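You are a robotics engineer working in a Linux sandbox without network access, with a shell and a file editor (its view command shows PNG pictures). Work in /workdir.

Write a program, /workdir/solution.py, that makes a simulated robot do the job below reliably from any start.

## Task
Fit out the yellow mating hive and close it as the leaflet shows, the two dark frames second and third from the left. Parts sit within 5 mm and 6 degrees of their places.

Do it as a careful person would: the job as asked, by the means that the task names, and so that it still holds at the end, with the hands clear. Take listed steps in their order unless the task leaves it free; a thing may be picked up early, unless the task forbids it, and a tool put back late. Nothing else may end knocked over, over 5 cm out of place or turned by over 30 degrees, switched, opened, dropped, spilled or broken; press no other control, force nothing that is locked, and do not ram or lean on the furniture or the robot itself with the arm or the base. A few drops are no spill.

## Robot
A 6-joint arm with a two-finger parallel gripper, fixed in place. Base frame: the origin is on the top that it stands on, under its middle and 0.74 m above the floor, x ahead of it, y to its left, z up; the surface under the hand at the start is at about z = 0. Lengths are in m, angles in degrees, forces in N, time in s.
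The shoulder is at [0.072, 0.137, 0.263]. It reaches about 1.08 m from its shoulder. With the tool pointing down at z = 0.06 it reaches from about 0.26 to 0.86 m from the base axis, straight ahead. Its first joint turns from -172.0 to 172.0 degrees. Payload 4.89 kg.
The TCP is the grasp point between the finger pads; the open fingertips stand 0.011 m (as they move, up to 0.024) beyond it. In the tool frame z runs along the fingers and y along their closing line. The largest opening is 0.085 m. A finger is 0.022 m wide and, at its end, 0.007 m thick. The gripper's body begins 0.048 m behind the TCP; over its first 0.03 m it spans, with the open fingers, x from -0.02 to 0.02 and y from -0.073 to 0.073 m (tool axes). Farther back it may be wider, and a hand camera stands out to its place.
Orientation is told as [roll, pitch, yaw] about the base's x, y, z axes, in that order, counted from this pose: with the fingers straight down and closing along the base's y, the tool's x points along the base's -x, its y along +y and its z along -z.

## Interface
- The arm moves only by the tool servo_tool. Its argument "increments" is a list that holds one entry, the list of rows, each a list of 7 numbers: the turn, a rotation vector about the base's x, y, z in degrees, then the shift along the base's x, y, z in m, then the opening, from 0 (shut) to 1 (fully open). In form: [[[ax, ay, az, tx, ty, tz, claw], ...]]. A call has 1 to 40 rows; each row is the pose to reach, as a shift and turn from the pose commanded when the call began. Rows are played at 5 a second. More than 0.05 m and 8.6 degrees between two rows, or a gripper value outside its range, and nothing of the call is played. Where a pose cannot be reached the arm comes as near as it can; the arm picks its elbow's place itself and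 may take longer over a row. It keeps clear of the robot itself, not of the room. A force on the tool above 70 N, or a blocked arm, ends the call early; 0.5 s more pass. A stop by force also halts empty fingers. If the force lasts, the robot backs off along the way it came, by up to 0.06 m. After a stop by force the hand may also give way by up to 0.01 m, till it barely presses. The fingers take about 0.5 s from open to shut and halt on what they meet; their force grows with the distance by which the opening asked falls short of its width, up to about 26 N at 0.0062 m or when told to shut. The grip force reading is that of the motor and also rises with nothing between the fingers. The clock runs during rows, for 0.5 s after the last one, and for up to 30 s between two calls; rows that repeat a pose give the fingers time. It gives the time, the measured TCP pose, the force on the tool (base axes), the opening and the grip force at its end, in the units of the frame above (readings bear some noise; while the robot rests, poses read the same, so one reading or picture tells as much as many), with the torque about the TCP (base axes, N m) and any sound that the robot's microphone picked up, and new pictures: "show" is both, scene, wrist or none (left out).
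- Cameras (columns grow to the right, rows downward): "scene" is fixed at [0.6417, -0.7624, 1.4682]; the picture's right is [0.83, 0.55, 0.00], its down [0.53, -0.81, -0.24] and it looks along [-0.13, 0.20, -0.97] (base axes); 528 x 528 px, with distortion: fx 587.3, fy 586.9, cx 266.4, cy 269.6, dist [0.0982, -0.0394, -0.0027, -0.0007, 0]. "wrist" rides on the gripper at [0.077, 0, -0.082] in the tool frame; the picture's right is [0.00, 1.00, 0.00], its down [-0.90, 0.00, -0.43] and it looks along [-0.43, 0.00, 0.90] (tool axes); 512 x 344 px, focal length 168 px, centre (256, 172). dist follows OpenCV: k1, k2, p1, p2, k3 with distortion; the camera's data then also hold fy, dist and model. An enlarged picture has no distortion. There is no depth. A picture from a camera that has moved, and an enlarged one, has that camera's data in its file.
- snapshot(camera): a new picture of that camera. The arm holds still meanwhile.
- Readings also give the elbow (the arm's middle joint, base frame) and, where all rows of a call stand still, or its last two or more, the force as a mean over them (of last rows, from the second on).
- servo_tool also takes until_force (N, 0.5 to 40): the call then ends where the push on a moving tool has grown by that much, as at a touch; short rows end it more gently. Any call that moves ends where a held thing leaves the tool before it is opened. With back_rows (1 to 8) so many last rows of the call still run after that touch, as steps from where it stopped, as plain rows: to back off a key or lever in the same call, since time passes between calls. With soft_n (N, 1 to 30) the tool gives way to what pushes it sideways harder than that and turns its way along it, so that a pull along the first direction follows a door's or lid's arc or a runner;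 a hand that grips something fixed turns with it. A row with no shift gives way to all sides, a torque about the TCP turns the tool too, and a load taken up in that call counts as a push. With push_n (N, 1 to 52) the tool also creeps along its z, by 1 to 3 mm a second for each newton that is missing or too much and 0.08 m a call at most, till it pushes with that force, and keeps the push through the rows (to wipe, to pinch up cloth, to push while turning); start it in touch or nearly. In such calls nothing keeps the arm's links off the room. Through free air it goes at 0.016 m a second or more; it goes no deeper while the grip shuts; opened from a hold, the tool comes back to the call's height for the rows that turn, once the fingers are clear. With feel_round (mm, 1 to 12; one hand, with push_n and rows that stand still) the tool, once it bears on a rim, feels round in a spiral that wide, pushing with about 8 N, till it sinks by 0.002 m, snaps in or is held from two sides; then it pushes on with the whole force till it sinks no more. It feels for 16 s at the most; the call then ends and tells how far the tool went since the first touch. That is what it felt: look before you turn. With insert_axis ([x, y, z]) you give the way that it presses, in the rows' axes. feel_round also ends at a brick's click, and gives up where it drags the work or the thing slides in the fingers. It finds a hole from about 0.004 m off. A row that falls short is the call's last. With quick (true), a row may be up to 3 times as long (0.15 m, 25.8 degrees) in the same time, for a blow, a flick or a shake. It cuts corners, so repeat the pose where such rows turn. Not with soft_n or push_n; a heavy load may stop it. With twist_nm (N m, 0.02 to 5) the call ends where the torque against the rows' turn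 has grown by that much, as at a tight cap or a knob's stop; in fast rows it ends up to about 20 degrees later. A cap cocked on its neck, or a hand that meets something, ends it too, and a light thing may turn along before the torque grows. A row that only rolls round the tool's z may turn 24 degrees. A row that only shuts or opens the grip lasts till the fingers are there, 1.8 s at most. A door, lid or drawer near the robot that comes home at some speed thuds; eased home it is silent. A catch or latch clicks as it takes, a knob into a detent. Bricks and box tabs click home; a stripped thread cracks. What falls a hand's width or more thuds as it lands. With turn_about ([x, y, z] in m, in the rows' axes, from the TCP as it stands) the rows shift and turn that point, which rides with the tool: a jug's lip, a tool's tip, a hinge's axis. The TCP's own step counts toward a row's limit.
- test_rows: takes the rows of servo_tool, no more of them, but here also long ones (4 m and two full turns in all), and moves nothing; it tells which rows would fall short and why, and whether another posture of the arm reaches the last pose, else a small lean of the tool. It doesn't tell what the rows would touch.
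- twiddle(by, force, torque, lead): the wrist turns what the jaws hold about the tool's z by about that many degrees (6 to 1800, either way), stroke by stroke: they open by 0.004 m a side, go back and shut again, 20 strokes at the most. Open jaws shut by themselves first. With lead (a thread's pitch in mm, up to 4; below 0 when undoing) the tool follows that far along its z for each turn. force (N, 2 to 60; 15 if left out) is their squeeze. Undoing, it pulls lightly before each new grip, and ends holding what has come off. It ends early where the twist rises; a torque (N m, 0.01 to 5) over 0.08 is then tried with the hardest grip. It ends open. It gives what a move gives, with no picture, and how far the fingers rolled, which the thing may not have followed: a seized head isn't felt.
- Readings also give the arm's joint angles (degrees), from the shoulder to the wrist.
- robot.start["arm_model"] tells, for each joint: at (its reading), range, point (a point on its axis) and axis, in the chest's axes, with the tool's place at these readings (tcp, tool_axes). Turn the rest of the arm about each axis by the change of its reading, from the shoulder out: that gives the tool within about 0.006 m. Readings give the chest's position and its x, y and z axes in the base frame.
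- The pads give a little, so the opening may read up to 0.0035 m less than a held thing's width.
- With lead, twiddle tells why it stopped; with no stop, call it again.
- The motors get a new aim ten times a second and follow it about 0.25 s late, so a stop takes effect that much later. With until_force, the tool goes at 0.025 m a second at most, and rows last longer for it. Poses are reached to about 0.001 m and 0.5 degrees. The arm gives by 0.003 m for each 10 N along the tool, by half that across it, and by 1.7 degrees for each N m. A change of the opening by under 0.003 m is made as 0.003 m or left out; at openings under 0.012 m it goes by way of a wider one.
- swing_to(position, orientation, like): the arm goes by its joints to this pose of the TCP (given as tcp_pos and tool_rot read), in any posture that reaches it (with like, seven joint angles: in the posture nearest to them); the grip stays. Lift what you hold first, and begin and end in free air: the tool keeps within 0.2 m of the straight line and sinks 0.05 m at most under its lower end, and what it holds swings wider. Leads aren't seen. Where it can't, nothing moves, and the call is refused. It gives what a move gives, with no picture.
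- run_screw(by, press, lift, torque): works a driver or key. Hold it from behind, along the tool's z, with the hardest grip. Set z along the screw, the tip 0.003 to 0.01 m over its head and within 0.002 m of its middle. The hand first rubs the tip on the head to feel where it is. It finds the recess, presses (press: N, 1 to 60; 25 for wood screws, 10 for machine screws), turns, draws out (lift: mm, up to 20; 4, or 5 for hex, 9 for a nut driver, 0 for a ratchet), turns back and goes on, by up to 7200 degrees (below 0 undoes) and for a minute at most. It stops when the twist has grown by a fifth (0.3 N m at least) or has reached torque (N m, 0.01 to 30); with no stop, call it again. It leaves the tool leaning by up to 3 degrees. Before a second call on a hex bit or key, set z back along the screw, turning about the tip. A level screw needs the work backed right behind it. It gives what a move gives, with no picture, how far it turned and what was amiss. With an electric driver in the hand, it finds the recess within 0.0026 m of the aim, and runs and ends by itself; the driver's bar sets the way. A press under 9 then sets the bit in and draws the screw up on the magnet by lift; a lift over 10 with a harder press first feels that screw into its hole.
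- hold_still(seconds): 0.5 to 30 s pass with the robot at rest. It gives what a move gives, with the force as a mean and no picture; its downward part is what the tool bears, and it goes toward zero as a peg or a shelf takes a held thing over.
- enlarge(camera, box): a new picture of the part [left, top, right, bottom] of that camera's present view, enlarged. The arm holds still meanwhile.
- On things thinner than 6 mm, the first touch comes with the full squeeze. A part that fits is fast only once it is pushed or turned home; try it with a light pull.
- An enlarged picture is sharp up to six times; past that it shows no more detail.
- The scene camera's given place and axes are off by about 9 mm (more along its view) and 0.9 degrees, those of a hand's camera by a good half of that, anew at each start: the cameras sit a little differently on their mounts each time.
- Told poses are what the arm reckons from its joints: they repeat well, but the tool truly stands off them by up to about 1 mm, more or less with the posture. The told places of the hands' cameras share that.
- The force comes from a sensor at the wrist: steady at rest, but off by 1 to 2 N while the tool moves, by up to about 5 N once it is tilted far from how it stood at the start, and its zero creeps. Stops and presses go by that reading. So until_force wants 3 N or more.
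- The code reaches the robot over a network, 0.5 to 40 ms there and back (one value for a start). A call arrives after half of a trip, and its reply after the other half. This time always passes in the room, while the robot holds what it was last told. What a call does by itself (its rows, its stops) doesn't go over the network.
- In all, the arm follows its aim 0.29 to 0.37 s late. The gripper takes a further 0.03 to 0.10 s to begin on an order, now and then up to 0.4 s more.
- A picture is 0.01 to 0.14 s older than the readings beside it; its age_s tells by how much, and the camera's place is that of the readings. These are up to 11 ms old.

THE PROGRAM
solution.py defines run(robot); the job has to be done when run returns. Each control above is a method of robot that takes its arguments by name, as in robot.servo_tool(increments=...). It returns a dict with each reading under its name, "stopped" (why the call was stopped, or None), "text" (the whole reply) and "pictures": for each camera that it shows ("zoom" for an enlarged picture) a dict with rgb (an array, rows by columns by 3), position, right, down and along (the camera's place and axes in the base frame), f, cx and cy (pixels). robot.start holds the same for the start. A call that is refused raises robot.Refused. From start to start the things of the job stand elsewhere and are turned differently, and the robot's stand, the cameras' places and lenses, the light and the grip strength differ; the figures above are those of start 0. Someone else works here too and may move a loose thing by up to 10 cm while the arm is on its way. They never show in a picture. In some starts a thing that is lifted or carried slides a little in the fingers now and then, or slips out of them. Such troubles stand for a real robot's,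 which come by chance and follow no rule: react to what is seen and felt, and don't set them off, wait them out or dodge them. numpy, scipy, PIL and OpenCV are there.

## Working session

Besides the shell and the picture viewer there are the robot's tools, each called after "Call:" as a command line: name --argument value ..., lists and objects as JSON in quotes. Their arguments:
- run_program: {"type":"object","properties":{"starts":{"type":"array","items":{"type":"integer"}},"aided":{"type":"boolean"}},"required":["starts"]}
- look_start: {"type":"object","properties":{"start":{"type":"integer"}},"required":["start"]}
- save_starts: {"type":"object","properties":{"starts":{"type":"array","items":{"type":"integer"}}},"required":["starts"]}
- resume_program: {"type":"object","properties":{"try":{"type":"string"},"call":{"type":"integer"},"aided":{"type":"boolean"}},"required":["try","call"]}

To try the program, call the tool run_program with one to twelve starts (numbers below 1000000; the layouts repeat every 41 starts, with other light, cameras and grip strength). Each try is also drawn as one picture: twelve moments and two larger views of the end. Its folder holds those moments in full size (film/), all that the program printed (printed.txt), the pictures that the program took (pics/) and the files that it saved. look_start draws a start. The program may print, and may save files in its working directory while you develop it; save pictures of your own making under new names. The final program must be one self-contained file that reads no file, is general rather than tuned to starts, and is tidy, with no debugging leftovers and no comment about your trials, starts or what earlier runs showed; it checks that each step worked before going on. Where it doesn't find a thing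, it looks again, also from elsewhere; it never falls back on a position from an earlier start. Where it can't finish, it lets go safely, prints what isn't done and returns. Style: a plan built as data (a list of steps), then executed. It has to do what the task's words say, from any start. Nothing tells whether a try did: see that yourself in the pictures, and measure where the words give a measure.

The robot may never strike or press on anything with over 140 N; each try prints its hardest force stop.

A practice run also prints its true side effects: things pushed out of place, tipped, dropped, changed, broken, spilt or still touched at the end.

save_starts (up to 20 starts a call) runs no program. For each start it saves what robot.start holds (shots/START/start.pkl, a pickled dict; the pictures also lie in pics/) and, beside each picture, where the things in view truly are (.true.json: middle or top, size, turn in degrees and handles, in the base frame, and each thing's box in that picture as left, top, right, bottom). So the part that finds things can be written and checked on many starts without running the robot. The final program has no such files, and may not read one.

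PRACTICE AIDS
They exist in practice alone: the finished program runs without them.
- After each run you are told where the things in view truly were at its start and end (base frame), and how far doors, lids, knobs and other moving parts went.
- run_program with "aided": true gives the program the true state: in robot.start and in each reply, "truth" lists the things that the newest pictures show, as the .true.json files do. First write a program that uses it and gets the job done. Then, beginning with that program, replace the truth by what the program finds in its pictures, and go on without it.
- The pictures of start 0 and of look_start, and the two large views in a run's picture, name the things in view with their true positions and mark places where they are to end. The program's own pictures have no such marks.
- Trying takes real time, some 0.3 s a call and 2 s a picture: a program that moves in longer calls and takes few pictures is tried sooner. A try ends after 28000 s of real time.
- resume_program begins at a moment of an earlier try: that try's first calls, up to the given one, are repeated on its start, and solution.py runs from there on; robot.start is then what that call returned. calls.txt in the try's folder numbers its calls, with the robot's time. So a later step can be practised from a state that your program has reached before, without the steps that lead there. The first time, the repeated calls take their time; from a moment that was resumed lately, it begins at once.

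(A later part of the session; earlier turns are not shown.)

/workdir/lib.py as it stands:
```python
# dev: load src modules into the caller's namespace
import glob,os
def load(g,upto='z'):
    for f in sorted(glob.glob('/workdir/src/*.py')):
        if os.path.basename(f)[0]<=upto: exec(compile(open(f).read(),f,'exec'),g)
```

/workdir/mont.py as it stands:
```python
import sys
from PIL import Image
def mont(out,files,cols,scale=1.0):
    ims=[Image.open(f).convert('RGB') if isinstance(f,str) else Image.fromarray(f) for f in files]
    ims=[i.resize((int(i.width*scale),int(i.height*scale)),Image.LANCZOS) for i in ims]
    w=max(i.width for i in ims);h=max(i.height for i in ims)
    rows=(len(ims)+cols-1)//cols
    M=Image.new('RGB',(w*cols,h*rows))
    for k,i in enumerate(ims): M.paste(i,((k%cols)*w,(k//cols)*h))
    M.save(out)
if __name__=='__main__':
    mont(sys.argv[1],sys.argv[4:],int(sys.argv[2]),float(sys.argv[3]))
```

```bash
cd /workdir && cat src/m_leaflet.py src/z_main.py; cat exp/log.py; cat mk.sh; cat mock.py; cat dv.py; cat resume.py; cat ev.sh lg.sh
```

```text
# ---------------------------------------------------------------- the leaflet, which stands in the shoulder's sweep

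def arm_space(bench):
    """Capsules that the shoulder and the upper arm fill, as the arm turns and reaches for the parts."""
    parts = [thing.middle - HUB for thing in bench.known() if thing.kind.grips and thing is not bench.leaflet]
    leftmost = max(heading(part) - np.degrees(np.arcsin(SIDE_STEP / np.hypot(*part[:2]))) for part in parts)
    return ([limbs([base, 0, 90, 90, 90, 0])[0] for base in range(-60, 31, 5)]
            + [limbs([leftmost + 2, lift, 30, 90, 90, 0])[1] for lift in (50, 70)])


def arm_room(space, pose):
    """The clearance of a leaflet in this pose from that space."""
    corner = apply(pose, SHEET.wire[(SHEET.wire[:, 0] < 0) & (SHEET.wire[:, 2] > 0.18)])
    return min(capsule_gap(corner, *capsule) for capsule in space)


def roomier_stance(bench, space):
    """The nearest pose out of the arm's way that the leaflet can be carried to; failing that, the roomiest."""
    leaflet, room = bench.leaflet, Room(bench.bodies(bench.leaflet))
    least = min(0.005, room.gap_to(LEAFLET, leaflet.pose, table=False) - 0.001)

    def pose_at(x, y, yaw, share=1.0):
        return leaflet.pose @ shift(share * x, share * y) @ turn("z", share * yaw)

    def cost(option):
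        return np.hypot(*option[:2]) + abs(option[2]) / 1000 - 15 * min(arm_room(space, pose_at(*option)), 0.012)

    options = itertools.product(np.arange(-0.01, 0.13, 0.005), np.arange(-0.03, 0.101, 0.01), range(-24, 9, 4))
    for option in sorted(options, key=cost):
        if all(room.gap_to(LEAFLET, shift(z=lift) @ pose_at(*option, share), table=False) > least - slack
               for share, lift, slack in ((1, 0, 0), (0.25, 0.01, 0.003), (0.5, 0.01, 0.003), (0.75, 0.01, 0.003))):
            return pose_at(*option)
    return leaflet.pose


def carry_leaflet(bench, target):
    """Lift the leaflet a little by its top edge and stand it at the target."""
    arm, leaflet = bench.arm, bench.leaflet
    room = Room(bench.bodies(leaflet))
    usable = [grip for grip in leaflet.kind.grips
              if within_reach(bench, Room(bench.bodies()), backed_off(leaflet.pose @ grip.pose)[::4])
              and within_reach(bench, room, [target @ grip.pose, leaflet.pose @ grip.pose])]
    if not usable:
        raise Trouble("the leaflet is out of reach")
    grip = min(usable, key=lambda grip: slant_cost(leaflet.pose @ grip.pose) + abs(joints_for(leaflet.pose @ grip.pose)[5]) / 300)
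    arm.opening = 0.04
    go_to(bench, backed_off(leaflet.pose @ grip.pose)[-1])
    arm.move(leaflet.pose @ grip.pose, 0.022, until_force=TOUCH)
    arm.set_fingers(0)
    if holds(bench, grip.width):
        grip = grip._replace(pose=inverse(leaflet.pose) @ arm.pose)
        arm.move(shift(z=0.01) @ arm.pose, 0.02)
        arm.move(shift(z=0.01) @ target @ grip.pose, 0.02, until_force=TOUCH + 1)
        arm.move(shift(z=(target @ grip.pose - arm.pose)[2, 3]) @ arm.pose, 0.01)
        leaflet.pose = arm.pose @ inverse(grip.pose)
    arm.set_fingers(0.04)
    back_away(bench)
    locate(bench, leaflet)


def ease_past(bench, *bases):
    """Turn the arm's base slowly to these angles, if the shoulder cannot keep clear of the leaflet on the way."""
    if not Room(bench.bodies()).lets_turn(bench.arm.joints[0], bases[0]):
        print("The shoulder has to ease past the leaflet.")
        bench.travel(upright(bench.arm.joints))
        for base in bases:
            bench.arm.swing(np.linspace(bench.arm.joints, [base, *bench.arm.joints[1:]], 60), 0.04)
        locate(bench, bench.leaflet)


def make_room(bench):
    """Stand the leaflet back as little as lets the arm pass."""
    leaflet = bench.leaflet
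    if leaflet.pose is None:
        return
    bench.leaflet_home, space = leaflet.pose, arm_space(bench)
    ease_past(bench, 45)
    locate(bench, leaflet)
    for _ in range(3):
        present = arm_room(space, leaflet.pose)
        target = leaflet.pose if present > 0.005 else roomier_stance(bench, space)
        if arm_room(space, target) < present + 0.003:
            break
        carry_leaflet(bench, target)
    ease_past(bench, -60, 45)


def restore_leaflet(bench):
    for _ in range(3):
        if bench.leaflet_home is None:
            return
        distance, angle = bench.leaflet.error(bench.leaflet_home)
        if distance < 0.025 and angle < 18:
            return
        locate(bench, bench.leaflet)
        carry_leaflet(bench, bench.leaflet_home)


def stand_clear(bench):
    bench.arm.opening = FULL_OPENING
    bench.travel(upright(bench.arm.joints))


# ---------------------------------------------------------------- the plan

def hang(name, notch):
    return install, name, "hive", at(notch, 0, RIM_Z - KINDS[name].shape.solids[0][:, 2].min() / MM), [(0, 0, 100)]


# Each step: what it does, the function, and its arguments. A part's place is given in the frame of the
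# thing that takes it, with the way there.
PLAN = [
    ("find the hive and its parts", survey),
    ("make room for the arm", make_room),
    ("take stock", take_stock),
    ("put the entrance slide in its guides", install, "entrance slide", "hive", at(ENTRANCE_X, -63.6, FLOOR_Z),
     [(0, -10, 48), (0, -0.4, 42)]),
    ("stand the feeder at the right end", install, "feeder", "hive", at(FEEDER_X, 0, FLOOR_Z), [(0, 0, 118)]),
    ("put a candy block in the feeder's front half", install, "candy block", "hive", at(FEEDER_X, -26, FLOOR_Z + 4), [(0, 0, 115)]),
    ("put a candy block in the feeder's back half", install, "candy block", "hive", at(FEEDER_X, 26, FLOOR_Z + 4), [(0, 0, 115)]),
    ("hang the excluder beside the feeder", *hang("excluder", EXCLUDER_NOTCH)),
    ("hang a dark frame second from the left", *hang("dark frame", NOTCHES[1])),
    ("hang a dark frame third from the left", *hang("dark frame", NOTCHES[2])),
    ("hang a pale frame first from the left", *hang("pale frame", NOTCHES[0])),
    ("hang a pale frame fourth from the left", *hang("pale frame", NOTCHES[3])),
    ("hang a pale frame fifth from the left", *hang("pale frame", NOTCHES[4])),
    ("lay the crown board on, its big hole over the feeder", install, "crown board", "hive", at(0, 0, LEDGE_Z + 0.7), [(0, 0, 25)]),
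    ("put the cork in the big hole", install, "cork", "crown board", at(BIG_HOLE_X, 0, 2), [(0, 0, 18)]),
    ("hang the queen cage in the small hole", install, "queen cage", "crown board", at(SMALL_HOLE_X, 0, -36), [(0, 0, 54)]),
    ("put the roof on", install, "roof", "hive", at(0, 0, 98.5), [(0, 0, 50)]),
]
TIDY_UP = [
    ("put the leaflet back", restore_leaflet),
    ("take the hand clear", stand_clear),
]


def execute(bench, steps):
    """Take the steps in their order, up to one that fails."""
    for number, (_, action, *arguments) in enumerate(steps):
        try:
            action(bench, *arguments)
        except (Trouble, bench.robot.Refused) as trouble:
            print(f"Stopped: {trouble}. Not done: {'; '.join(step[0] for step in steps[number:])}.")
            return False
    return True


def run(robot):
    bench = Bench(robot)
    done = execute(bench, PLAN)
    if execute(bench, TIDY_UP) and done:
        print("The hive is fitted out and closed.")
# ---- dev tail: logging
import pickle as _pk, time as _tm, traceback as _tb
_KN={'mating hive body':'hive','pale wax frame':'pale frame','dark comb frame':'dark frame','bee candy block':'candy block','entrance slide':'entrance slide','hive feeder':'feeder','queen excluder':'excluder','crown board':'crown board','queen cage':'queen cage','feed hole cork':'cork','hive roof':'roof','mating hive leaflet':'leaflet'}
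class _D: n=0; t=0.0; truth={}; views=[]; states=[]; t0=_tm.time(); f=None; bench=None; gains=None; resume=None; stop=None; last=None; cap=4000
def _log(*a):
    print('%4d %5.0f %5.0f'%(_D.n,_D.t,_tm.time()-_D.t0),*a,file=_D.f,flush=True)
def _f(a,k=1,p=1): return '['+' '.join(('%.'+str(p)+'f')%(x*k) for x in np.ravel(a))+']'
def _note_truth(r):
    new={}
    for t in r.get('truth') or []:
        if t['name'] in _KN and 'centre' in t: new.setdefault(_KN[t['name']],[]).append(t)
    if r.get('pictures') or _D.n==0:
        for n,ts in new.items():
            old=[o for o in _D.truth.get(n,[]) if all(np.linalg.norm(np.subtract(o['centre'],t['centre']))>0.01 for t in ts)]
            for t in ts:
                t['n']=_D.n; b=_D.bench
                if b and _D.truth.get(n) and not (b.load and b.load.name==n):
                    o=min(_D.truth[n],key=lambda o:np.linalg.norm(np.subtract(o['centre'],t['centre']))); d=np.subtract(t['centre'],o['centre'])
                    if np.linalg.norm(d)>0.004 and _D.last!=n: _log(' MOVED',n,_f(d,1e3,0),'yaw',o.get('yaw'),t.get('yaw'),'tilt',t.get('tilt'),'since',o['n'])
            _D.truth[n]=(ts+old)[:KINDS[n].count+(KINDS[n].count>1)]
def _err(thing,pose=None):
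    pose=thing.pose if pose is None else pose
    ts=_D.truth.get(thing.name)
    if not ts or pose is None: return ''
    m=apply(pose,thing.shape.middle); t=min(ts,key=lambda t:np.linalg.norm(m-t['centre']))
    per=360/thing.kind.turns
    dy=(heading(pose[:3,0])-t.get('yaw',np.nan)+per/2)%per-per/2
    return 'err%s%s dyaw %.1f tilt %.1f/%.1f'%('' if t['n']>=_D.n-1 else '(old)',_f(m-t['centre'],1e3),dy if thing.kind.turns<3 else 0,angle_between(pose[:3,2],(0,0,1)),t.get('tilt',np.nan))
class _Robot:
    def __init__(s,r): s.r=r; s.start=r.start; s.Refused=r.Refused; _note_truth(r.start)
    def __getattr__(s,name):
        def call(**k):
            _D.n+=1
            if _tm.time()-_D.t0>_D.cap: raise RuntimeError('dev time cap')
            r=getattr(s.r,name)(**k); _D.t=r.get('time',_D.t); _note_truth(r)
            if name=='servo_tool':
                rows=np.array(k['increments'][0]); g={a:b for a,b in k.items() if a!='increments'}
                odd=[l for l in r['text'].split('\n') if not l.startswith('stopped') and any(w in l.lower() for w in ('sound','heard','leant','short','left the','slid','thud','click'))]
                _log('   servo',len(rows),_f(rows[-1,3:6],1e3,0),g or '','z %.1f'%(r['tcp_pos'][2]*1e3),'F',_f(r['ft_force']),'w %.1f g %.0f'%(r['grip_width']*1e3,r['grasp_force']),'STOP '+str(r['stopped']) if r.get('stopped') else '',*odd)
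            return r
        return call
def _wrap(name,after=None,before=None,owner=None):
    old=getattr(owner,name) if owner else globals()[name]
    def new(*a,**k):
        if before: before(*a,**k)
        t=_tm.time(); r=old(*a,**k)
        if after: after(r,_tm.time()-t,*a,**k)
        return r
    if owner: setattr(owner,name,new)
    else: globals()[name]=new
def _state(b):
    return dict(n=_D.n,things=[(t.name,t.pose,t.seat) for t in b.things],corr=b.camera.correction.copy(),gains=_D.gains,home=b.leaflet_home,opening=b.arm.opening,
                load=b.things.index(b.load) if b.load else None,load_pose=b.load_pose,load_width=b.load_width,tool=b.arm.pose,joints=b.arm.joints,width=b.arm.width,focal=b.camera.focal)
def _pic(v,dt,b,*a,**k):
    v.id=len(_D.views)
    _D.views.append(dict(png=cv2.imencode('.png',v.rgb)[1],f=v.focal,centre=v.centre,mount=v.mount,state=_state(b),truth={n:list(t) for n,t in _D.truth.items()}))
    _log('  pic',v.id,'zoom %.1f'%(v.focal/b.camera.focal),'eye',_f(v.mount[:3,3],1e3,0))
_wrap('picture',_pic,owner=Bench)
_wrap('make_palette',lambda r,dt,g:setattr(_D,'gains',g))
_Q=[]
_wrap('judge',lambda r,dt,*a,**k:_Q.append(r.quality))
_wrap('recognise',lambda r,dt,b,t,views,*a,**k:_log(' recognise',t.name,[v.id for v in views],r,'q',_f(_Q[:1]+sorted(_Q[1:])[::-1][:3],1,2),_f(t.middle,1e3,0) if t.pose is not None else None,_err(t),'%.0fs'%dt),lambda *a,**k:_Q.clear())
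_F=[]
_wrap('fit',lambda r,dt,*a,**k:_F.append(r.quality))
_wrap('study_load',lambda r,dt,b,views:_log(' load',b.load.name,[v.id for v in views],'q',_f(_F[:1]+sorted(_F[1:])[::-1][:1],1,2),'moved',_f(apply(b.load_pose,b.load.shape.middle)-apply(_D.lp,b.load.shape.middle),1e3),_f(rotation_between(_D.lp,b.load_pose)),_err(b.load,b.arm.pose@b.load_pose)),lambda b,v:(_F.clear(),setattr(_D,'lp',b.load_pose)))
_wrap('calibrate',lambda r,dt,b,*v:_log(' calibrate',_f(b.camera.correction[:3],1e3),_f(np.degrees(b.camera.correction[3:]),1,2),_err(b.hive)))
def _tr(r,dt,b,t,spot):
    c,tr=r; sl=lambda T:angle_between(T[:3,2],(0,0,-1))
    _log(' transfer',c.name,'to',tr.spot.base and tr.spot.base.name,'final' if tr.spot.way is spot.way else 'REST','cost %.1f lean %d,%d width %.1f open %.1f rise %d drop %d'%(tr.cost,sl(c.pose@tr.grip.pose),sl(tr.spot.poses()[-1]@tr.grip.pose),tr.grip.width*1e3,tr.opening*1e3,tr.rise*1e3,tr.drop*1e3),'grip',_f(tr.grip.pose[:3,3],1e3),'%.0fs'%dt)
_wrap('next_transfer',_tr)
_wrap('take',None,lambda b,t,*a:setattr(_D,'last',t.name))
for _n in ('take','set_down','line_up','let_go','recover','locate','carry_leaflet'):
    _wrap(_n,None,lambda b,*a,_n=_n,**k:_log(' >',_n,getattr(a[0],'name','') if a else ''))
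_wrap('sits_well',lambda r,dt,b,t,spot:_log(' sits_well',t.name,r,'q',_f(_Q[-1:],1,2),'off',_f(t.error(spot.poses()[-1])[0],1e3),'%.1f'%t.error(spot.poses()[-1])[1],_err(t)))
_ti=Trouble.__init__
Trouble.__init__=lambda s,*a:(_ti(s,*a),_log(' TROUBLE',*a) if 'does not stay' not in a[0] else None)[0]
def run(robot):
    _D.f=open('log.txt','w'); robot=_Robot(robot); first=0
    if _D.resume:
        S=_pk.loads(_D.resume); robot.start=dict(robot.start,pictures=dict(wrist=dict(rgb=np.zeros((344,512,3)),f=S['focal']))); _D.n=S['n']; first=S['step']
    b=_D.bench=Bench(robot)
    if _D.resume:
        for t,(n,p,s) in zip(b.things,S['things']): t.pose,t.seat=p,s
        b.hive.looks=joined([(HIVE,np.eye(4))]+[(t.shape,t.seat) for t in b.things if t.seat is not None])
        b.camera.correction=S['corr']; b.camera.palette=make_palette(S['gains']); b.leaflet_home=S['home']; b.arm.opening=S['opening']
    def marked(i,st):
        def act(b,*a):
            if _D.stop is not None and i>=_D.stop and i<len(PLAN): raise Trouble('dev stop')
            _D.states.append(dict(_state(b),step=i)); _log('STEP',i,st[0]); globals()[st[1].__name__](b,*a)
        return (st[0],act,*st[2:])
    try:
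        done=execute(b,[marked(i,s) for i,s in enumerate(PLAN)][first:])
        if execute(b,[marked(i+len(PLAN),s) for i,s in enumerate(TIDY_UP)]) and done: print('ALL DONE')
    except Exception: print(_tb.format_exc()[-900:])
    finally:
        _pk.dump((_D.views,_D.states),open('log.pkl','wb')); print('calls',_D.n,'pics',len(_D.views),'robot s %.0f real s %.0f'%(_D.t,_tm.time()-_D.t0))
# mk.sh "starts a" "starts b": the mock on two cores
export OMP_NUM_THREADS=1 OPENBLAS_NUM_THREADS=1; M=${M:-mock.py}
(timeout 570 python $M $1 > tmp/m1.txt 2>&1 & timeout 570 python $M $2 > tmp/m2.txt 2>&1; wait); cut -c1-${W:-330} tmp/m1.txt tmp/m2.txt | tail -40
# mock.py N...: the whole program on a kinematic stand-in, with sight replaced by the truth
from dv import *
import dv
G=dv.__dict__; import builtins; print=builtins.print
KNOWN={10:(302,313,46),13:(316,329,43),15:(287,359,41),24:(300,397,45),4:(310,320,44),22:(295,265,45)}
class Mock:
    class Refused(Exception): pass
    def __init__(s,st): s.start=st; s.q=np.delete(st['joint angles'],2); s.T=Arm(s).pose; s.w=0.085; s.t=0; s.hold=0; s.n=0; s.pics=0; s.top=0; s.bench=None
    def reply(s):
        return {'tcp_pos':s.T[:3,3].copy(),'tool_rot':Rotation.from_matrix((s.T@DOWN)[:3,:3]).as_euler('xyz',degrees=True),'grip_width':s.w,'joint angles':np.insert(s.q,2,0),'stopped':None,'text':'','ft_force':np.zeros(3),'torque':np.zeros(3)}
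    def servo_tool(s,increments,**g):
        R=np.array(increments[0]); assert 1<=len(R)<=40; T0=s.T; s.n+=1
        for r in R:
            T=T0.copy(); T[:3,:3]=Rotation.from_rotvec(r[:3],degrees=True).as_matrix()@T0[:3,:3]; T[:3,3]+=r[3:6]
            assert np.linalg.norm((T-s.T)[:3,3])<=0.05 and np.linalg.norm(rotation_between(s.T,T))<=8.6,'row too long'
            q=joints_for(T)
            if q is None: print('[unreachable row]',end='')
            elif s.q[4]>0:
                if np.abs(q-s.q).max()>25: print('[jump %.0f]'%np.abs(q-s.q).max(),end='')
                s.q=q
            s.T=T; s.t+=0.2
            b=s.bench
            if b and b.load: s.top=max(s.top,apply(T@b.load_pose,b.load.shape.corners)[:,2].min())
        s.w=max(R[-1,6]*0.085,s.hold if R[-1,6]==0 else 0); s.t+=0.5
        return s.reply()
    def swing_to(s,position,orientation,like): s.q=np.delete(like,2); s.T=tool_pose(s.q); return s.reply()
    def snapshot(s,**k):
        E=s.T@CAMERA_IN_TOOL; s.pics+=1; p=dict(rgb=np.zeros((344,512,3),np.uint8),f=168,cx=256,cy=172,position=E[:3,3],right=E[:3,0],down=E[:3,1],along=E[:3,2])
        return dict(pictures=dict(wrist=p,zoom=p))
    enlarge=snapshot
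O={k:G[k] for k in('set_down','take','let_go','next_transfer','carry_leaflet')}
def play(s,change=None,steps=None):
    tb=truth_bench(s); rb=Mock(pickle.load(open(f'shots/{s}/start.pkl','rb'))); b=rb.bench=Bench(rb); t0=time.time()
    for n,T in pickle.load(open('tmp/furn.pkl','rb'))[s].items(): tb.first(n).pose=shift(*T[:2,3])@turn('z',heading(T[:3,0]))
    rack=tb.first('frame rack'); ex=tb.first('excluder').pose; H=[t.middle for t in tb.known() if t.name in HANGING]
    rack.pose=shift(*np.mean(H,0)[:2])@turn('z',heading(ex[:3,0]))
    if apply(inverse(rack.pose),tb.first('roof').middle)[1]>0: rack.pose=rack.pose@turn('z',180)
    TR={t:u.pose for t,u in zip(b.things,tb.things)}
    if change: change(b,TR)
    def rec(bench,thing,views,*a,**k):
        if TR[thing] is None or not views: return False
        bench.settle(thing,TR[thing]); return True
    def take(bench,thing,tr): rb.hold=tr.grip.width; rb.top=0; O['take'](bench,thing,tr)
    def let_go(bench):
        th=bench.load; O['let_go'](bench); TR[th]=th.pose
        if rb.top>0.2: print('[high %.0f]'%(rb.top*1e3),end='')
    def sd(bench,tr):
        th=bench.load; O['set_down'](bench,tr); TR[th]=th.pose
    def nt(bench,thing,spot):
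        t=time.time(); c,tr=O['next_transfer'](bench,thing,spot); sl=lambda T:angle_between(T[:3,2],(0,0,-1))
        if tr.drop or tr.cost>3 or tr.spot.way is not spot.way or time.time()-t>8: print('%s%s %.1f(%d,%d,o%d%s)%s'%(c.name[:3],'' if tr.spot.way is spot.way else '*' if tr.spot.base else '#',tr.cost,sl(c.pose@tr.grip.pose),sl(tr.spot.poses()[-1]@tr.grip.pose),(tr.opening-tr.grip.width)*500+.5,',d%d'%(tr.drop*1e3) if tr.drop else '','%.0fs'%(time.time()-t) if time.time()-t>8 else ''),end=' ',flush=True)
        return c,tr
    def cl(bench,target):
        rb.hold=0.003; T=bench.leaflet.pose; TR[bench.leaflet]=target; d=inverse(T)@target; print('L(%.0f,%.0f,%.0f)'%(*d[:2,3]*1e3,heading(d[:3,0])),end=' '); O['carry_leaflet'](bench,target)
    G.update(set_down=sd,print=lambda *a,**k:print(*[str(x)[:70] for x in a],end='|'),recognise=rec,take=take,let_go=let_go,next_transfer=nt,carry_leaflet=cl,study_load=lambda *a:0,calibrate=lambda *a:0,find_rack=lambda bench,v:rec(bench,bench.first('frame rack'),[1]),
             judge=lambda bench,thing,pose,*a:Match(TR[thing],1.0))
    Camera.balance=lambda *a:0
    print(s,end=': ',flush=True)
    ok=execute(b,PLAN if steps is None else steps(b,TR)); ok2=execute(b,TIDY_UP)
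    print('OK' if ok and ok2 else 'FAIL','robot %.0fs calls %d pics %d cpu %.0fs'%(rb.t,rb.n,rb.pics,time.time()-t0),flush=True)
if __name__=='__main__':
    for s in map(int,sys.argv[1:]): play(s)
# dev helpers on top of src
import lib,pickle,glob,json,time,sys; lib.load(globals())
from mont import mont
np.set_printoptions(precision=3,suppress=True,linewidth=160)
NAMES={'mating hive body':HIVE,'pale wax frame':PALE_FRAME,'dark comb frame':DARK_FRAME,'bee candy block':CANDY,'entrance slide':SLIDE,'hive feeder':FEEDER,'queen excluder':EXCLUDER,'crown board':CROWN,'queen cage':CAGE,'feed hole cork':CORK,'hive roof':ROOF,'mating hive leaflet':LEAFLET}
def tpose(t):
    sh=NAMES[t['name']]
    return shift(*t['centre'])@turn('z',t['yaw'])@turn('x',t['tilt'] if 'slide' in t['name'] else 0)@shift(*-sh.middle)
def tool(l):
    T=shift(*l['tcp']); T[:3,:3]=Rotation.from_euler('xyz',l['rot'],degrees=True).as_matrix()@np.diag([-1.,1,-1]); return T
def getviews(s,cam):
    L=pickle.load(open(f'runs/007_start{s}/log.pkl','rb'))
    V=[]
    for l in L[2:]:
        v=View(l['pic'],cam,[(hand(l['width']),tool(l))]); v.tag=l['tag']; v.truth=l['truth']; V.append(v)
    cam.balance(V[:3])
    tr=[t for t in L[0]['truth'] if t['name'] in NAMES]
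    for l in L[1:]:
        for n in NAMES:
            a=[t for t in l['truth'] if t['name']==n]
            if len(a)>sum(t['name']==n for t in tr): tr=[t for t in tr if t['name']!=n]+a
    return V,tr
def overlay(v,bodies,k=2,crop=None):
    im=cv2.resize(v.rgb,None,fx=k,fy=k,interpolation=cv2.INTER_CUBIC)
    for i,(sh,T) in enumerate(bodies):
        P=visible_edges(v,sh,T,[b for j,b in enumerate(bodies) if j!=i])[0]
        for q in v.project(apply(T,P)): cv2.circle(im,tuple(np.round(((q+0.5)*k-0.5)*8).astype(int)),7,(0,255,255),-1,cv2.LINE_AA,3)
    return im
def labels(v,bodies,st=2):
    U,W=np.meshgrid(np.arange(0,v.size[0],st),np.arange(0,v.size[1],st)); px=np.column_stack([U.ravel(),W.ravel()])
    rays=unit(np.column_stack([(px-v.centre)/v.focal,np.ones(len(px))]))@v.pose[:3,:3].T; o=v.pose[:3,3]
    best=np.full(len(px),np.inf); lab=np.full(len(px),-1); who=np.full(len(px),-1); up=np.zeros(len(px))
    for i,(sh,T) in enumerate(list(bodies)+v.foreground):
        near=np.where(np.linalg.norm(np.cross(rays,apply(T,sh.middle)-o),axis=1)<sh.radius)[0]
        for a in range(0,len(near),5000):
            n=near[a:a+5000]; r,f=sh.cast(apply(inverse(T),o),rays[n]@T[:3,:3]); ok=r<best[n]
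            best[n[ok]]=r[ok]; lab[n[ok]]=sh.colours[f[ok]]; who[n[ok]]=i; up[n[ok]]=sh.planes[f[ok],:3]@T[2,:3]
    G=o+rays*(-o[2]/np.minimum(rays[:,2],-1e-6))[:,None]
    return lab.reshape(U.shape),who.reshape(U.shape),up.reshape(U.shape),G.reshape(*U.shape,3),v.rgb[::st,::st]
import re
def survey(s,run='011'):
    L,tr=pickle.load(open(f'runs/{run}_start{s}/log.pkl','rb')); cam=Camera(L[0]["pic"])
    V=[View(l['pic'],cam,[(hand(0.085),l['tool']),(STAND,np.eye(4)),(UPPER_LIMB,arm_frames(l['q'])[1])]) for l in L]; cam.balance(V)
    return V,[t for t in tr if t['name'] in NAMES],L
KN={'mating hive body':'hive','pale wax frame':'pale frame','dark comb frame':'dark frame','bee candy block':'candy block','entrance slide':'entrance slide','hive feeder':'feeder','queen excluder':'excluder','crown board':'crown board','queen cage':'queen cage','feed hole cork':'cork','hive roof':'roof','mating hive leaflet':'leaflet'}
def truth_bench(s):
    st=pickle.load(open(f'shots/{s}/start.pkl','rb'))
    class Rb: start=st
    b=Bench(Rb()); T=json.load(open(glob.glob(f'shots/{s}/pics/*scene.true.json')[0])); T=T if isinstance(T,list) else T['things']
    for t in T:
        if t['name'] in KN:
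            th=[x for x in b.things if x.name==KN[t['name']] and x.pose is None][0]; th.pose=tpose(t)
    ex=b.first('excluder').pose; b.first('frame rack').pose=shift(*ex[:2,3])@turn('z',heading(ex[:3,0]))@shift(0.0225)
    # board: guess from the parts that stand on it
    on=[x.middle[:2] for x in b.things if x.name in('feeder','candy block','queen cage','crown board')]
    a=45 if s not in(0,8) else 0
    b.first('parts board').pose=shift(*(np.mean(on,0)+[0.02,0]))@turn('z',a); b.first('parts board').shape=Shape([box("dark", (-149, 149), (-159.6, 159.6), (0, 8))])
    return b
_runs={}
def runlog(run):
    if run not in _runs: _runs[run]=pickle.load(open(f'runs/{run}/log.pkl','rb'))
    return _runs[run]
def bench_of(S):
    class Rb: start=dict(pictures=dict(wrist=dict(rgb=np.zeros((344,512,3)),f=S['focal'])),grip_width=S['width'],tcp_pos=[0,0,0],tool_rot=[0,0,0],**{'joint angles':np.insert(S['joints'],2,0)})
    b=Bench(Rb()); b.arm.pose=S['tool']; b.arm.opening=S['opening']
    for n,p,s in S['things']:
        t=[t for t in b.things if t.name==n and not hasattr(t,'_set')][0]; t._set=1; t.pose,t.seat=p,s
    b.hive.looks=joined([(HIVE,np.eye(4))]+[(t.shape,t.seat) for t in b.things if t.seat is not None])
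    b.camera.correction=S['corr'].copy()
    if S['gains'] is not None: b.camera.palette=make_palette(S['gains'])
    b.load=None if S['load'] is None else b.things[S['load']]; b.load_pose,b.load_width=S['load_pose'],S['load_width']; b.leaflet_home=S['home']
    return b
def replay(run,ids):
    """bench at the last of these pictures, and the views"""
    L=runlog(run)[0]; b=bench_of(L[ids[-1]]['state']); V=[]
    for i in ids:
        l=L[i]; S=l['state']; fg=[(hand(S['opening'] if S['load'] is None else max(S['width'],0)),S['tool'])]
        if S['load'] is not None: fg.append((KINDS[S['things'][S['load']][0]].shape,S['tool']@S['load_pose']))
        m=l['mount']; v=View(dict(rgb=cv2.imdecode(l['png'],1),f=l['f'],cx=l['centre'][0]+.5,cy=l['centre'][1]+.5,position=m[:3,3],right=m[:3,0],down=m[:3,1],along=m[:3,2]),b.camera,fg+[(STAND,np.eye(4)),(UPPER_LIMB,arm_frames(S['joints'])[1])])
        v.truth=l['truth']; v.id=i; V.append(v)
    return b,V
def sheet(ims,cols=3,out='tmp/a.png'):
    ims=list(ims); ims+=[np.zeros_like(ims[0])]*(-len(ims)%cols)
    cv2.imwrite(out,np.vstack([np.hstack(ims[i:i+cols]) for i in range(0,len(ims),cols)])[:,:,::-1])
# resume.py RUN STEP [STOP]: build solution.py that goes on from that step of that run
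import sys,pickle,os
run,step=sys.argv[1],int(sys.argv[2])
S=[s for s in pickle.load(open(f'runs/{run}/log.pkl','rb'))[1] if s['step']==step][0]
open('tmp/res.py','w').write('_D.resume=%r\n_D.stop=%s\n'%(pickle.dumps(S,2),sys.argv[3] if len(sys.argv)>3 else None))
os.system('python build.py exp/log.py tmp/res.py'); print('call',S['n'])
# ev.sh RUN...: the events of runs
for r in "$@"; do echo "== $r"; grep -E 'MOVED|TROUBLE|heard|leant|short|False|REST|left the|STOP [^s]|above 70|blocked' runs/$r/log.txt | sed -e 's/  */ /g' -e 's/STOP stopped in row \([0-9]*\): the force on the tool changed.*got/TOUCH\1/' -e 's/; the commanded pose is now the measured one//'| cut -c1-170 | head -${N:-14}; grep -E ' load ' runs/$r/log.txt | awk '{for(i=1;i<=NF;i++) if($i=="moved"){x=$(i+1);sub(/\[/,"",x);z=$(i+3);sub(/\]/,"",z); if(x*x+z*z>9) print}}' | sed 's/  */ /g' | cut -c1-170; done
# lg.sh RUN FROMSTEP TOSTEP : condensed log
awk -v a=$2 -v b=$3 '/ STEP /{s=$5} s>=a && s<=b' runs/$1/log.txt | grep -v -e '  pic ' -e ' > ' | grep -v -E 'servo [0-9]+ \[[^]]*\]  z [0-9.]+ F \[[^]]*\] w [0-9.]+ g 0 $' | sed -e 's/STOP stopped in row \([0-9]*\): the force on the tool changed.*got/TOUCH\1/' -e "s/{'until_force': \([0-9.]*\)}/u\1/" -e 's/  */ /g' | cut -c1-190
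```

```bash
cd /workdir && ls runs/018_start13 runs/018_start0; cat t18.py; cat t23.py; cat vw.py; nproc; free -g
```

```text
runs/018_start0:
calls.txt
film
film.png
log.pkl
log.txt
pics
printed.txt
solution.py

runs/018_start13:
calls.txt
film
film.png
log.pkl
log.txt
pics
printed.txt
solution.py
from dv import *
F=pickle.load(open('tmp/furn.pkl','rb'))
def mk(s):
    tb=truth_bench(s)
    for n,T in F[s].items(): tb.first(n).pose=shift(*T[:2,3])@turn('z',heading(T[:3,0]))
    tb.first('parts board').shape=TRAY
    return tb
if __name__=='__main__':
  for s in range(27):
    b=mk(s); L=b.leaflet.pose; room=Room(b.bodies(b.leaflet))
    wire=apply(L,SHEET.wire)
    parts = [thing.middle - HUB for thing in b.things if thing.pose is not None and thing.kind.grips and thing is not b.leaflet]
    leftmost = max(heading(part) - np.degrees(np.arcsin(SIDE_STEP / np.hypot(*part[:2]))) for part in parts)
    sw=[min(capsule_gap(wire,*limbs([base,0,90,90,90,0])[0]) for base in range(-60,61,4))]
    re_=[capsule_gap(wire,*limbs([leftmost+2,l,30,90,90,0])[1]) for l in (35,50,65,80)]
    d=inverse(L)@b.first('basin').pose
    print(s,'L',np.round(L[:2,3]*1e3),'%.0f'%heading(L[:3,0]),'sweep %.0f'%(sw[0]*1e3),'left %.0f'%leftmost,np.round(np.array(re_)*1e3),'basin',np.round(d[:2,3]*1e3),'%.0f'%heading(d[:3,0]),'gaps stand %.0f basin %.0f'%(gap(LEAFLET,L,STAND,np.eye(4),.1)*1e3,gap(LEAFLET,L,BASIN,b.first('basin').pose,.1)*1e3),'q0 %.0f'%b.arm.joints[0])
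from mock import *
old=Room.route
def route(self,start,goal,carried):
    r=old(self,start,goal,carried)
    if r is None and sys._getframe(2).f_code.co_name=='go_to':
        print('\nROUTE',np.round(start),np.round(goal),'ends',[round(1e3*self.clearance(e,carried)) for e in (start,goal)],len(carried))
        for h in (0.125,0.19,0.31):
            way=[start, raised(start, carried, h), raised(goal, carried, h), goal]; print(np.round(way[1]),np.round(way[2]))
            for a,b in zip(way,way[1:]): print('   ',[(round(1e3*self.gap_to_arm(j,carried)),round(1e3*self.clearance(j,carried))) for j in np.linspace(a,b,8)])
        raise SystemExit
    return r
Room.route=route
for s in map(int,sys.argv[1:]): play(s)
# vw.py RUN id id ... : contact sheet of logged pictures (id with 'o' suffix: overlay of believed poses)
from dv import *
ims=[]
for a in sys.argv[2:]:
    b,V=replay(sys.argv[1],[int(a.rstrip('o'))]); v=V[0]
    im=v.rgb.copy()
    if a.endswith('o'):
        B=b.bodies()+([(b.load.shape,b.arm.pose@b.load_pose)] if b.load else []); im=cv2.resize(overlay(v,B,2),tuple(v.size),interpolation=cv2.INTER_AREA)
    im=cv2.resize(im,(512,344)); cv2.putText(im,a,(4,16),0,0.55,(255,0,255),2); ims.append(im)
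sheet(ims,3 if len(ims)!=4 else 2)
2
               total        used        free      shared  buff/cache   available
Mem:               3           0           3           0           0           3
Swap:              0           0           0
```

View /workdir/start0/pics/000_scene.png

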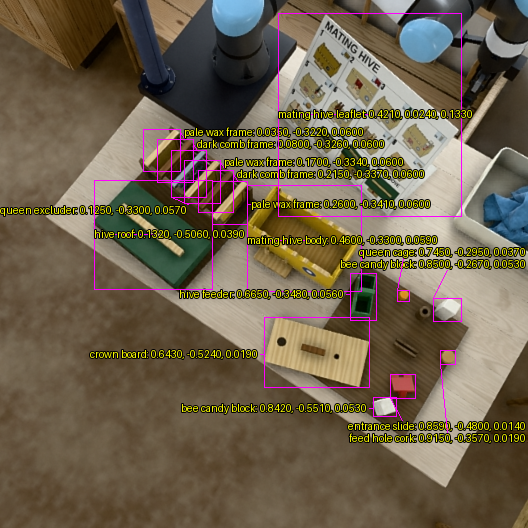

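```bash
cd /workdir && cat > t28.py <<'E'
from dv import *
for s in range(27):
    T=json.load(open(glob.glob(f'shots/{s}/pics/*scene.true.json')[0])); T=T if isinstance(T,list) else T['things']
    t=[t for t in T if 'slide' in t['name']][0]; h=[t for t in T if 'body' in t['name']][0]
    print(s,np.round(np.array(t['centre'])*1e3),t['yaw'],t['tilt'],'hive',np.round(np.array(h['centre'])*1e3),h['yaw'], [ (x['name'][:6],x['tilt']) for x in T if x.get('tilt',0)>2 and 'slide' not in x['name']])
E
python t28.py; bash lg.sh 018_start0 3 3 | head -70
```

```text
0 [ 859. -480.   14.] 33.0 54 hive [ 460. -330.   59.] 0.0 []
1 [864. 203.  17.] -115.0 59 hive [592.  -2.  59.] -82.0 []
2 [903. 256.  32.] 45.0 3 hive [674. -31.  59.] 31.0 []
3 [714. 275.  13.] 87.0 47 hive [514. -21.  59.] 48.0 []
4 [815. 300.  33.] -41.0 2 hive [633. -46.  59.] 62.0 []
5 [839. 309.  25.] 53.0 29 hive [555.  74.  59.] 25.0 []
6 [875. 239.  25.] -102.0 29 hive [570.  33.  59.] 42.0 [('hive r', 3)]
7 [780. 274.  14.] 64.0 54 hive [558.  92.  59.] 45.0 []
8 [ 796. -379.   24.] -9.0 32 hive [ 478. -341.   59.] 0.0 []
9 [812. 128.  14.] 48.0 54 hive [ 566. -143.   59.] 105.0 []
10 [868. 221.  32.] 45.0 3 hive [615. -34.  59.] 133.0 []
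11 [880. 258.  18.] -110.0 63 hive [584.  65.  59.] -42.0 []
12 [827. 168.  14.] 30.0 54 hive [605.  -9.  59.] -58.0 [('hive r', 3)]
13 [860. 283.  14.] -45.0 54 hive [691. -29.  59.] 137.0 []
14 [818. 320.  14.] 140.0 54 hive [565.  21.  59.] -119.0 []
15 [794. 415.   9.] -148.0 65 hive [646.   9.  59.] -116.0 []
16 [818. 221.  14.] -40.0 54 hive [529.  99.  59.] -136.0 []
17 [695. 201.  14.] -86.0 54 hive [595. -90.  59.] 60.0 []
18 [786. 294.  14.] 57.0 54 hive [ 605. -100.   59.] -85.0 []
19 [712. 229.  14.] 117.0 54 hive [588. -96.  59.] 153.0 [('hive r', 3)]
20 [879. 212.  32.] 43.0 3 hive [597.  27.  59.] 135.0 []
21 [868. 221.  32.] 45.0 3 hive [642. -69.  59.] 106.0 []
22 [836. 194.  32.] 42.0 3 hive [ 605. -125.   59.] -11.0 [('feed h', 20)]
23 [886. 221.  25.] -54.0 29 hive [637. -46.  59.] -49.0 []
24 [855. 281.  32.] 39.0 3 hive [612.  39.  59.] 145.0 []
25 [858. 207.  24.] -131.0 32 hive [564.  24.  59.] -74.0 []
26 [894. 225.  32.] 44.0 3 hive [639. -44.  59.] -47.0 []
 54 139 221 STEP 3 put the entrance slide in its guides
 60 162 238 recognise entrance slide [22, 23, 24] True q [0.94] [859 -479 14] err[0.3 1.1 -0.3] dyaw -0.3 tilt 54.6/54.0 0s
 60 162 239 transfer entrance slide to hive REST cost 5.6 lean 5,60 width 50.0 open 74.0 rise 30 drop 12 grip [-0.0 9.9 47.1] 1s
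 63 173 247 recognise entrance slide [25] True q [1.25] [860 -479 14] err[1.1 1.1 -0.4] dyaw -0.3 tilt 54.3/54.0 0s
 64 177 249 servo 17 [3 -5 -65] u4.0 z 45.1 F [0.4 0.3 0.6] w 73.9 g 0 
 65 179 251 servo 3 [0 0 0] z 45.6 F [0.0 0.4 0.7] w 50.0 g 26 
 66 181 254 servo 8 [0 0 30] u12 z 75.0 F [0.1 -0.3 -0.8] w 50.0 g 26 
 67 189 264 servo 37 [-255 130 131] z 206.9 F [2.2 0.7 -1.3] w 50.0 g 26 
 68 194 269 servo 17 [-73 73 -42] z 164.9 F [3.2 1.3 -1.5] w 50.0 g 26 
 70 194 270 load entrance slide [26, 27] q [0.80] moved [0.0 -0.1 0.0] [-0.4 0.1 -0.3] err[0.3 1.4 -0.9] dyaw -0.3 tilt 1.0/1.0
 70 194 270 recognise hive [26, 27] True q [1.31] [460 -329 60] err[-0.1 1.4 1.2] dyaw -0.3 tilt 0.2/0.0 0s
 71 198 276 servo 20 [-1 4 -28] u4.0 z 137.1 F [3.3 1.5 -2.1] w 50.0 g 25 
 72 201 279 servo 7 [1 0 -6] u4.0 z 130.6 F [3.4 1.2 -2.1] w 50.0 g 26 
 74 206 283 servo 14 [0 -56 33] u8 z 163.2 F [3.9 1.5 -1.9] w 54.8 g 0 
 80 217 296 recognise entrance slide [28, 29, 30] True q [0.00 1.06 1.05 0.99] [511 -316 27] err[0.8 0.7 -1.1] dyaw -1.0 tilt 90.4/90.0 2s
 86 230 307 recognise entrance slide [31, 32, 33] True q [0.90] [511 -316 27] err[0.9 1.2 -1.1] dyaw -0.7 tilt 89.2/90.0 0s
 86 230 330 TROUBLE no way was found to take the entrance slide
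 91 261 351 recognise hive [34, 35] True q [1.56] [461 -329 60] err[1.1 1.2 1.1] dyaw 0.0 tilt 0.1/0.0 0s
 97 272 359 recognise entrance slide [36, 37, 38] True q [0.84] [511 -316 27] err[0.6 1.1 -0.7] dyaw -0.6 tilt 90.3/90.0 0s
 97 272 383 TROUBLE no way was found to take the entrance slide
 102 304 405 recognise hive [39, 40] True q [1.62] [461 -329 60] err[0.9 1.0 1.3] dyaw 0.0 tilt 0.1/0.0 0s
 108 316 416 recognise entrance slide [41, 42, 43] True q [0.88] [511 -316 28] err[1.2 1.0 0.1] dyaw -0.2 tilt 88.2/90.0 0s
 108 316 440 TROUBLE no way was found to take the entrance slide
 113 348 462 recognise hive [44, 45] True q [1.37] [461 -329 60] err[0.8 1.2 1.5] dyaw -0.0 tilt 0.1/0.0 0s
 119 359 472 recognise entrance slide [46, 47, 48] True q [0.83] [511 -316 28] err[1.3 1.0 -0.2] dyaw -0.3 tilt 88.3/90.0 0s
 119 359 496 TROUBLE no way was found to take the entrance slide
 124 390 516 recognise hive [49, 50] True q [1.65] [461 -329 60] err[1.4 1.0 1.5] dyaw -0.0 tilt 0.1/0.0 0s
 131 404 527 recognise entrance slide [51, 52, 53] True q [0.85] [511 -316 28] err[0.7 0.9 0.1] dyaw -0.8 tilt 90.3/90.0 0s
 131 404 552 TROUBLE no way was found to take the entrance slide
 136 436 572 recognise hive [54, 55] True q [1.12] [461 -329 60] err[0.9 0.6 1.5] dyaw -0.0 tilt 0.1/0.0 0s
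 142 447 580 recognise entrance slide [56, 57, 58] True q [1.12] [511 -316 27] err[1.1 1.1 -1.3] dyaw -0.6 tilt 89.5/90.0 0s
 142 447 610 TROUBLE no way was found to take the entrance slide
 147 480 631 recognise hive [59, 60] True q [1.52] [461 -329 60] err[1.2 1.2 1.2] dyaw -0.0 tilt 0.1/0.0 0s
 153 491 639 recognise entrance slide [61, 62, 63] True q [0.85] [511 -316 28] err[0.8 1.3 -0.4] dyaw -0.5 tilt 89.9/90.0 0s
 153 491 668 TROUBLE no way was found to take the entrance slide
 158 524 688 recognise hive [64, 65] True q [1.62] [461 -329 60] err[0.9 0.7 1.3] dyaw -0.0 tilt 0.1/0.0 0s
```

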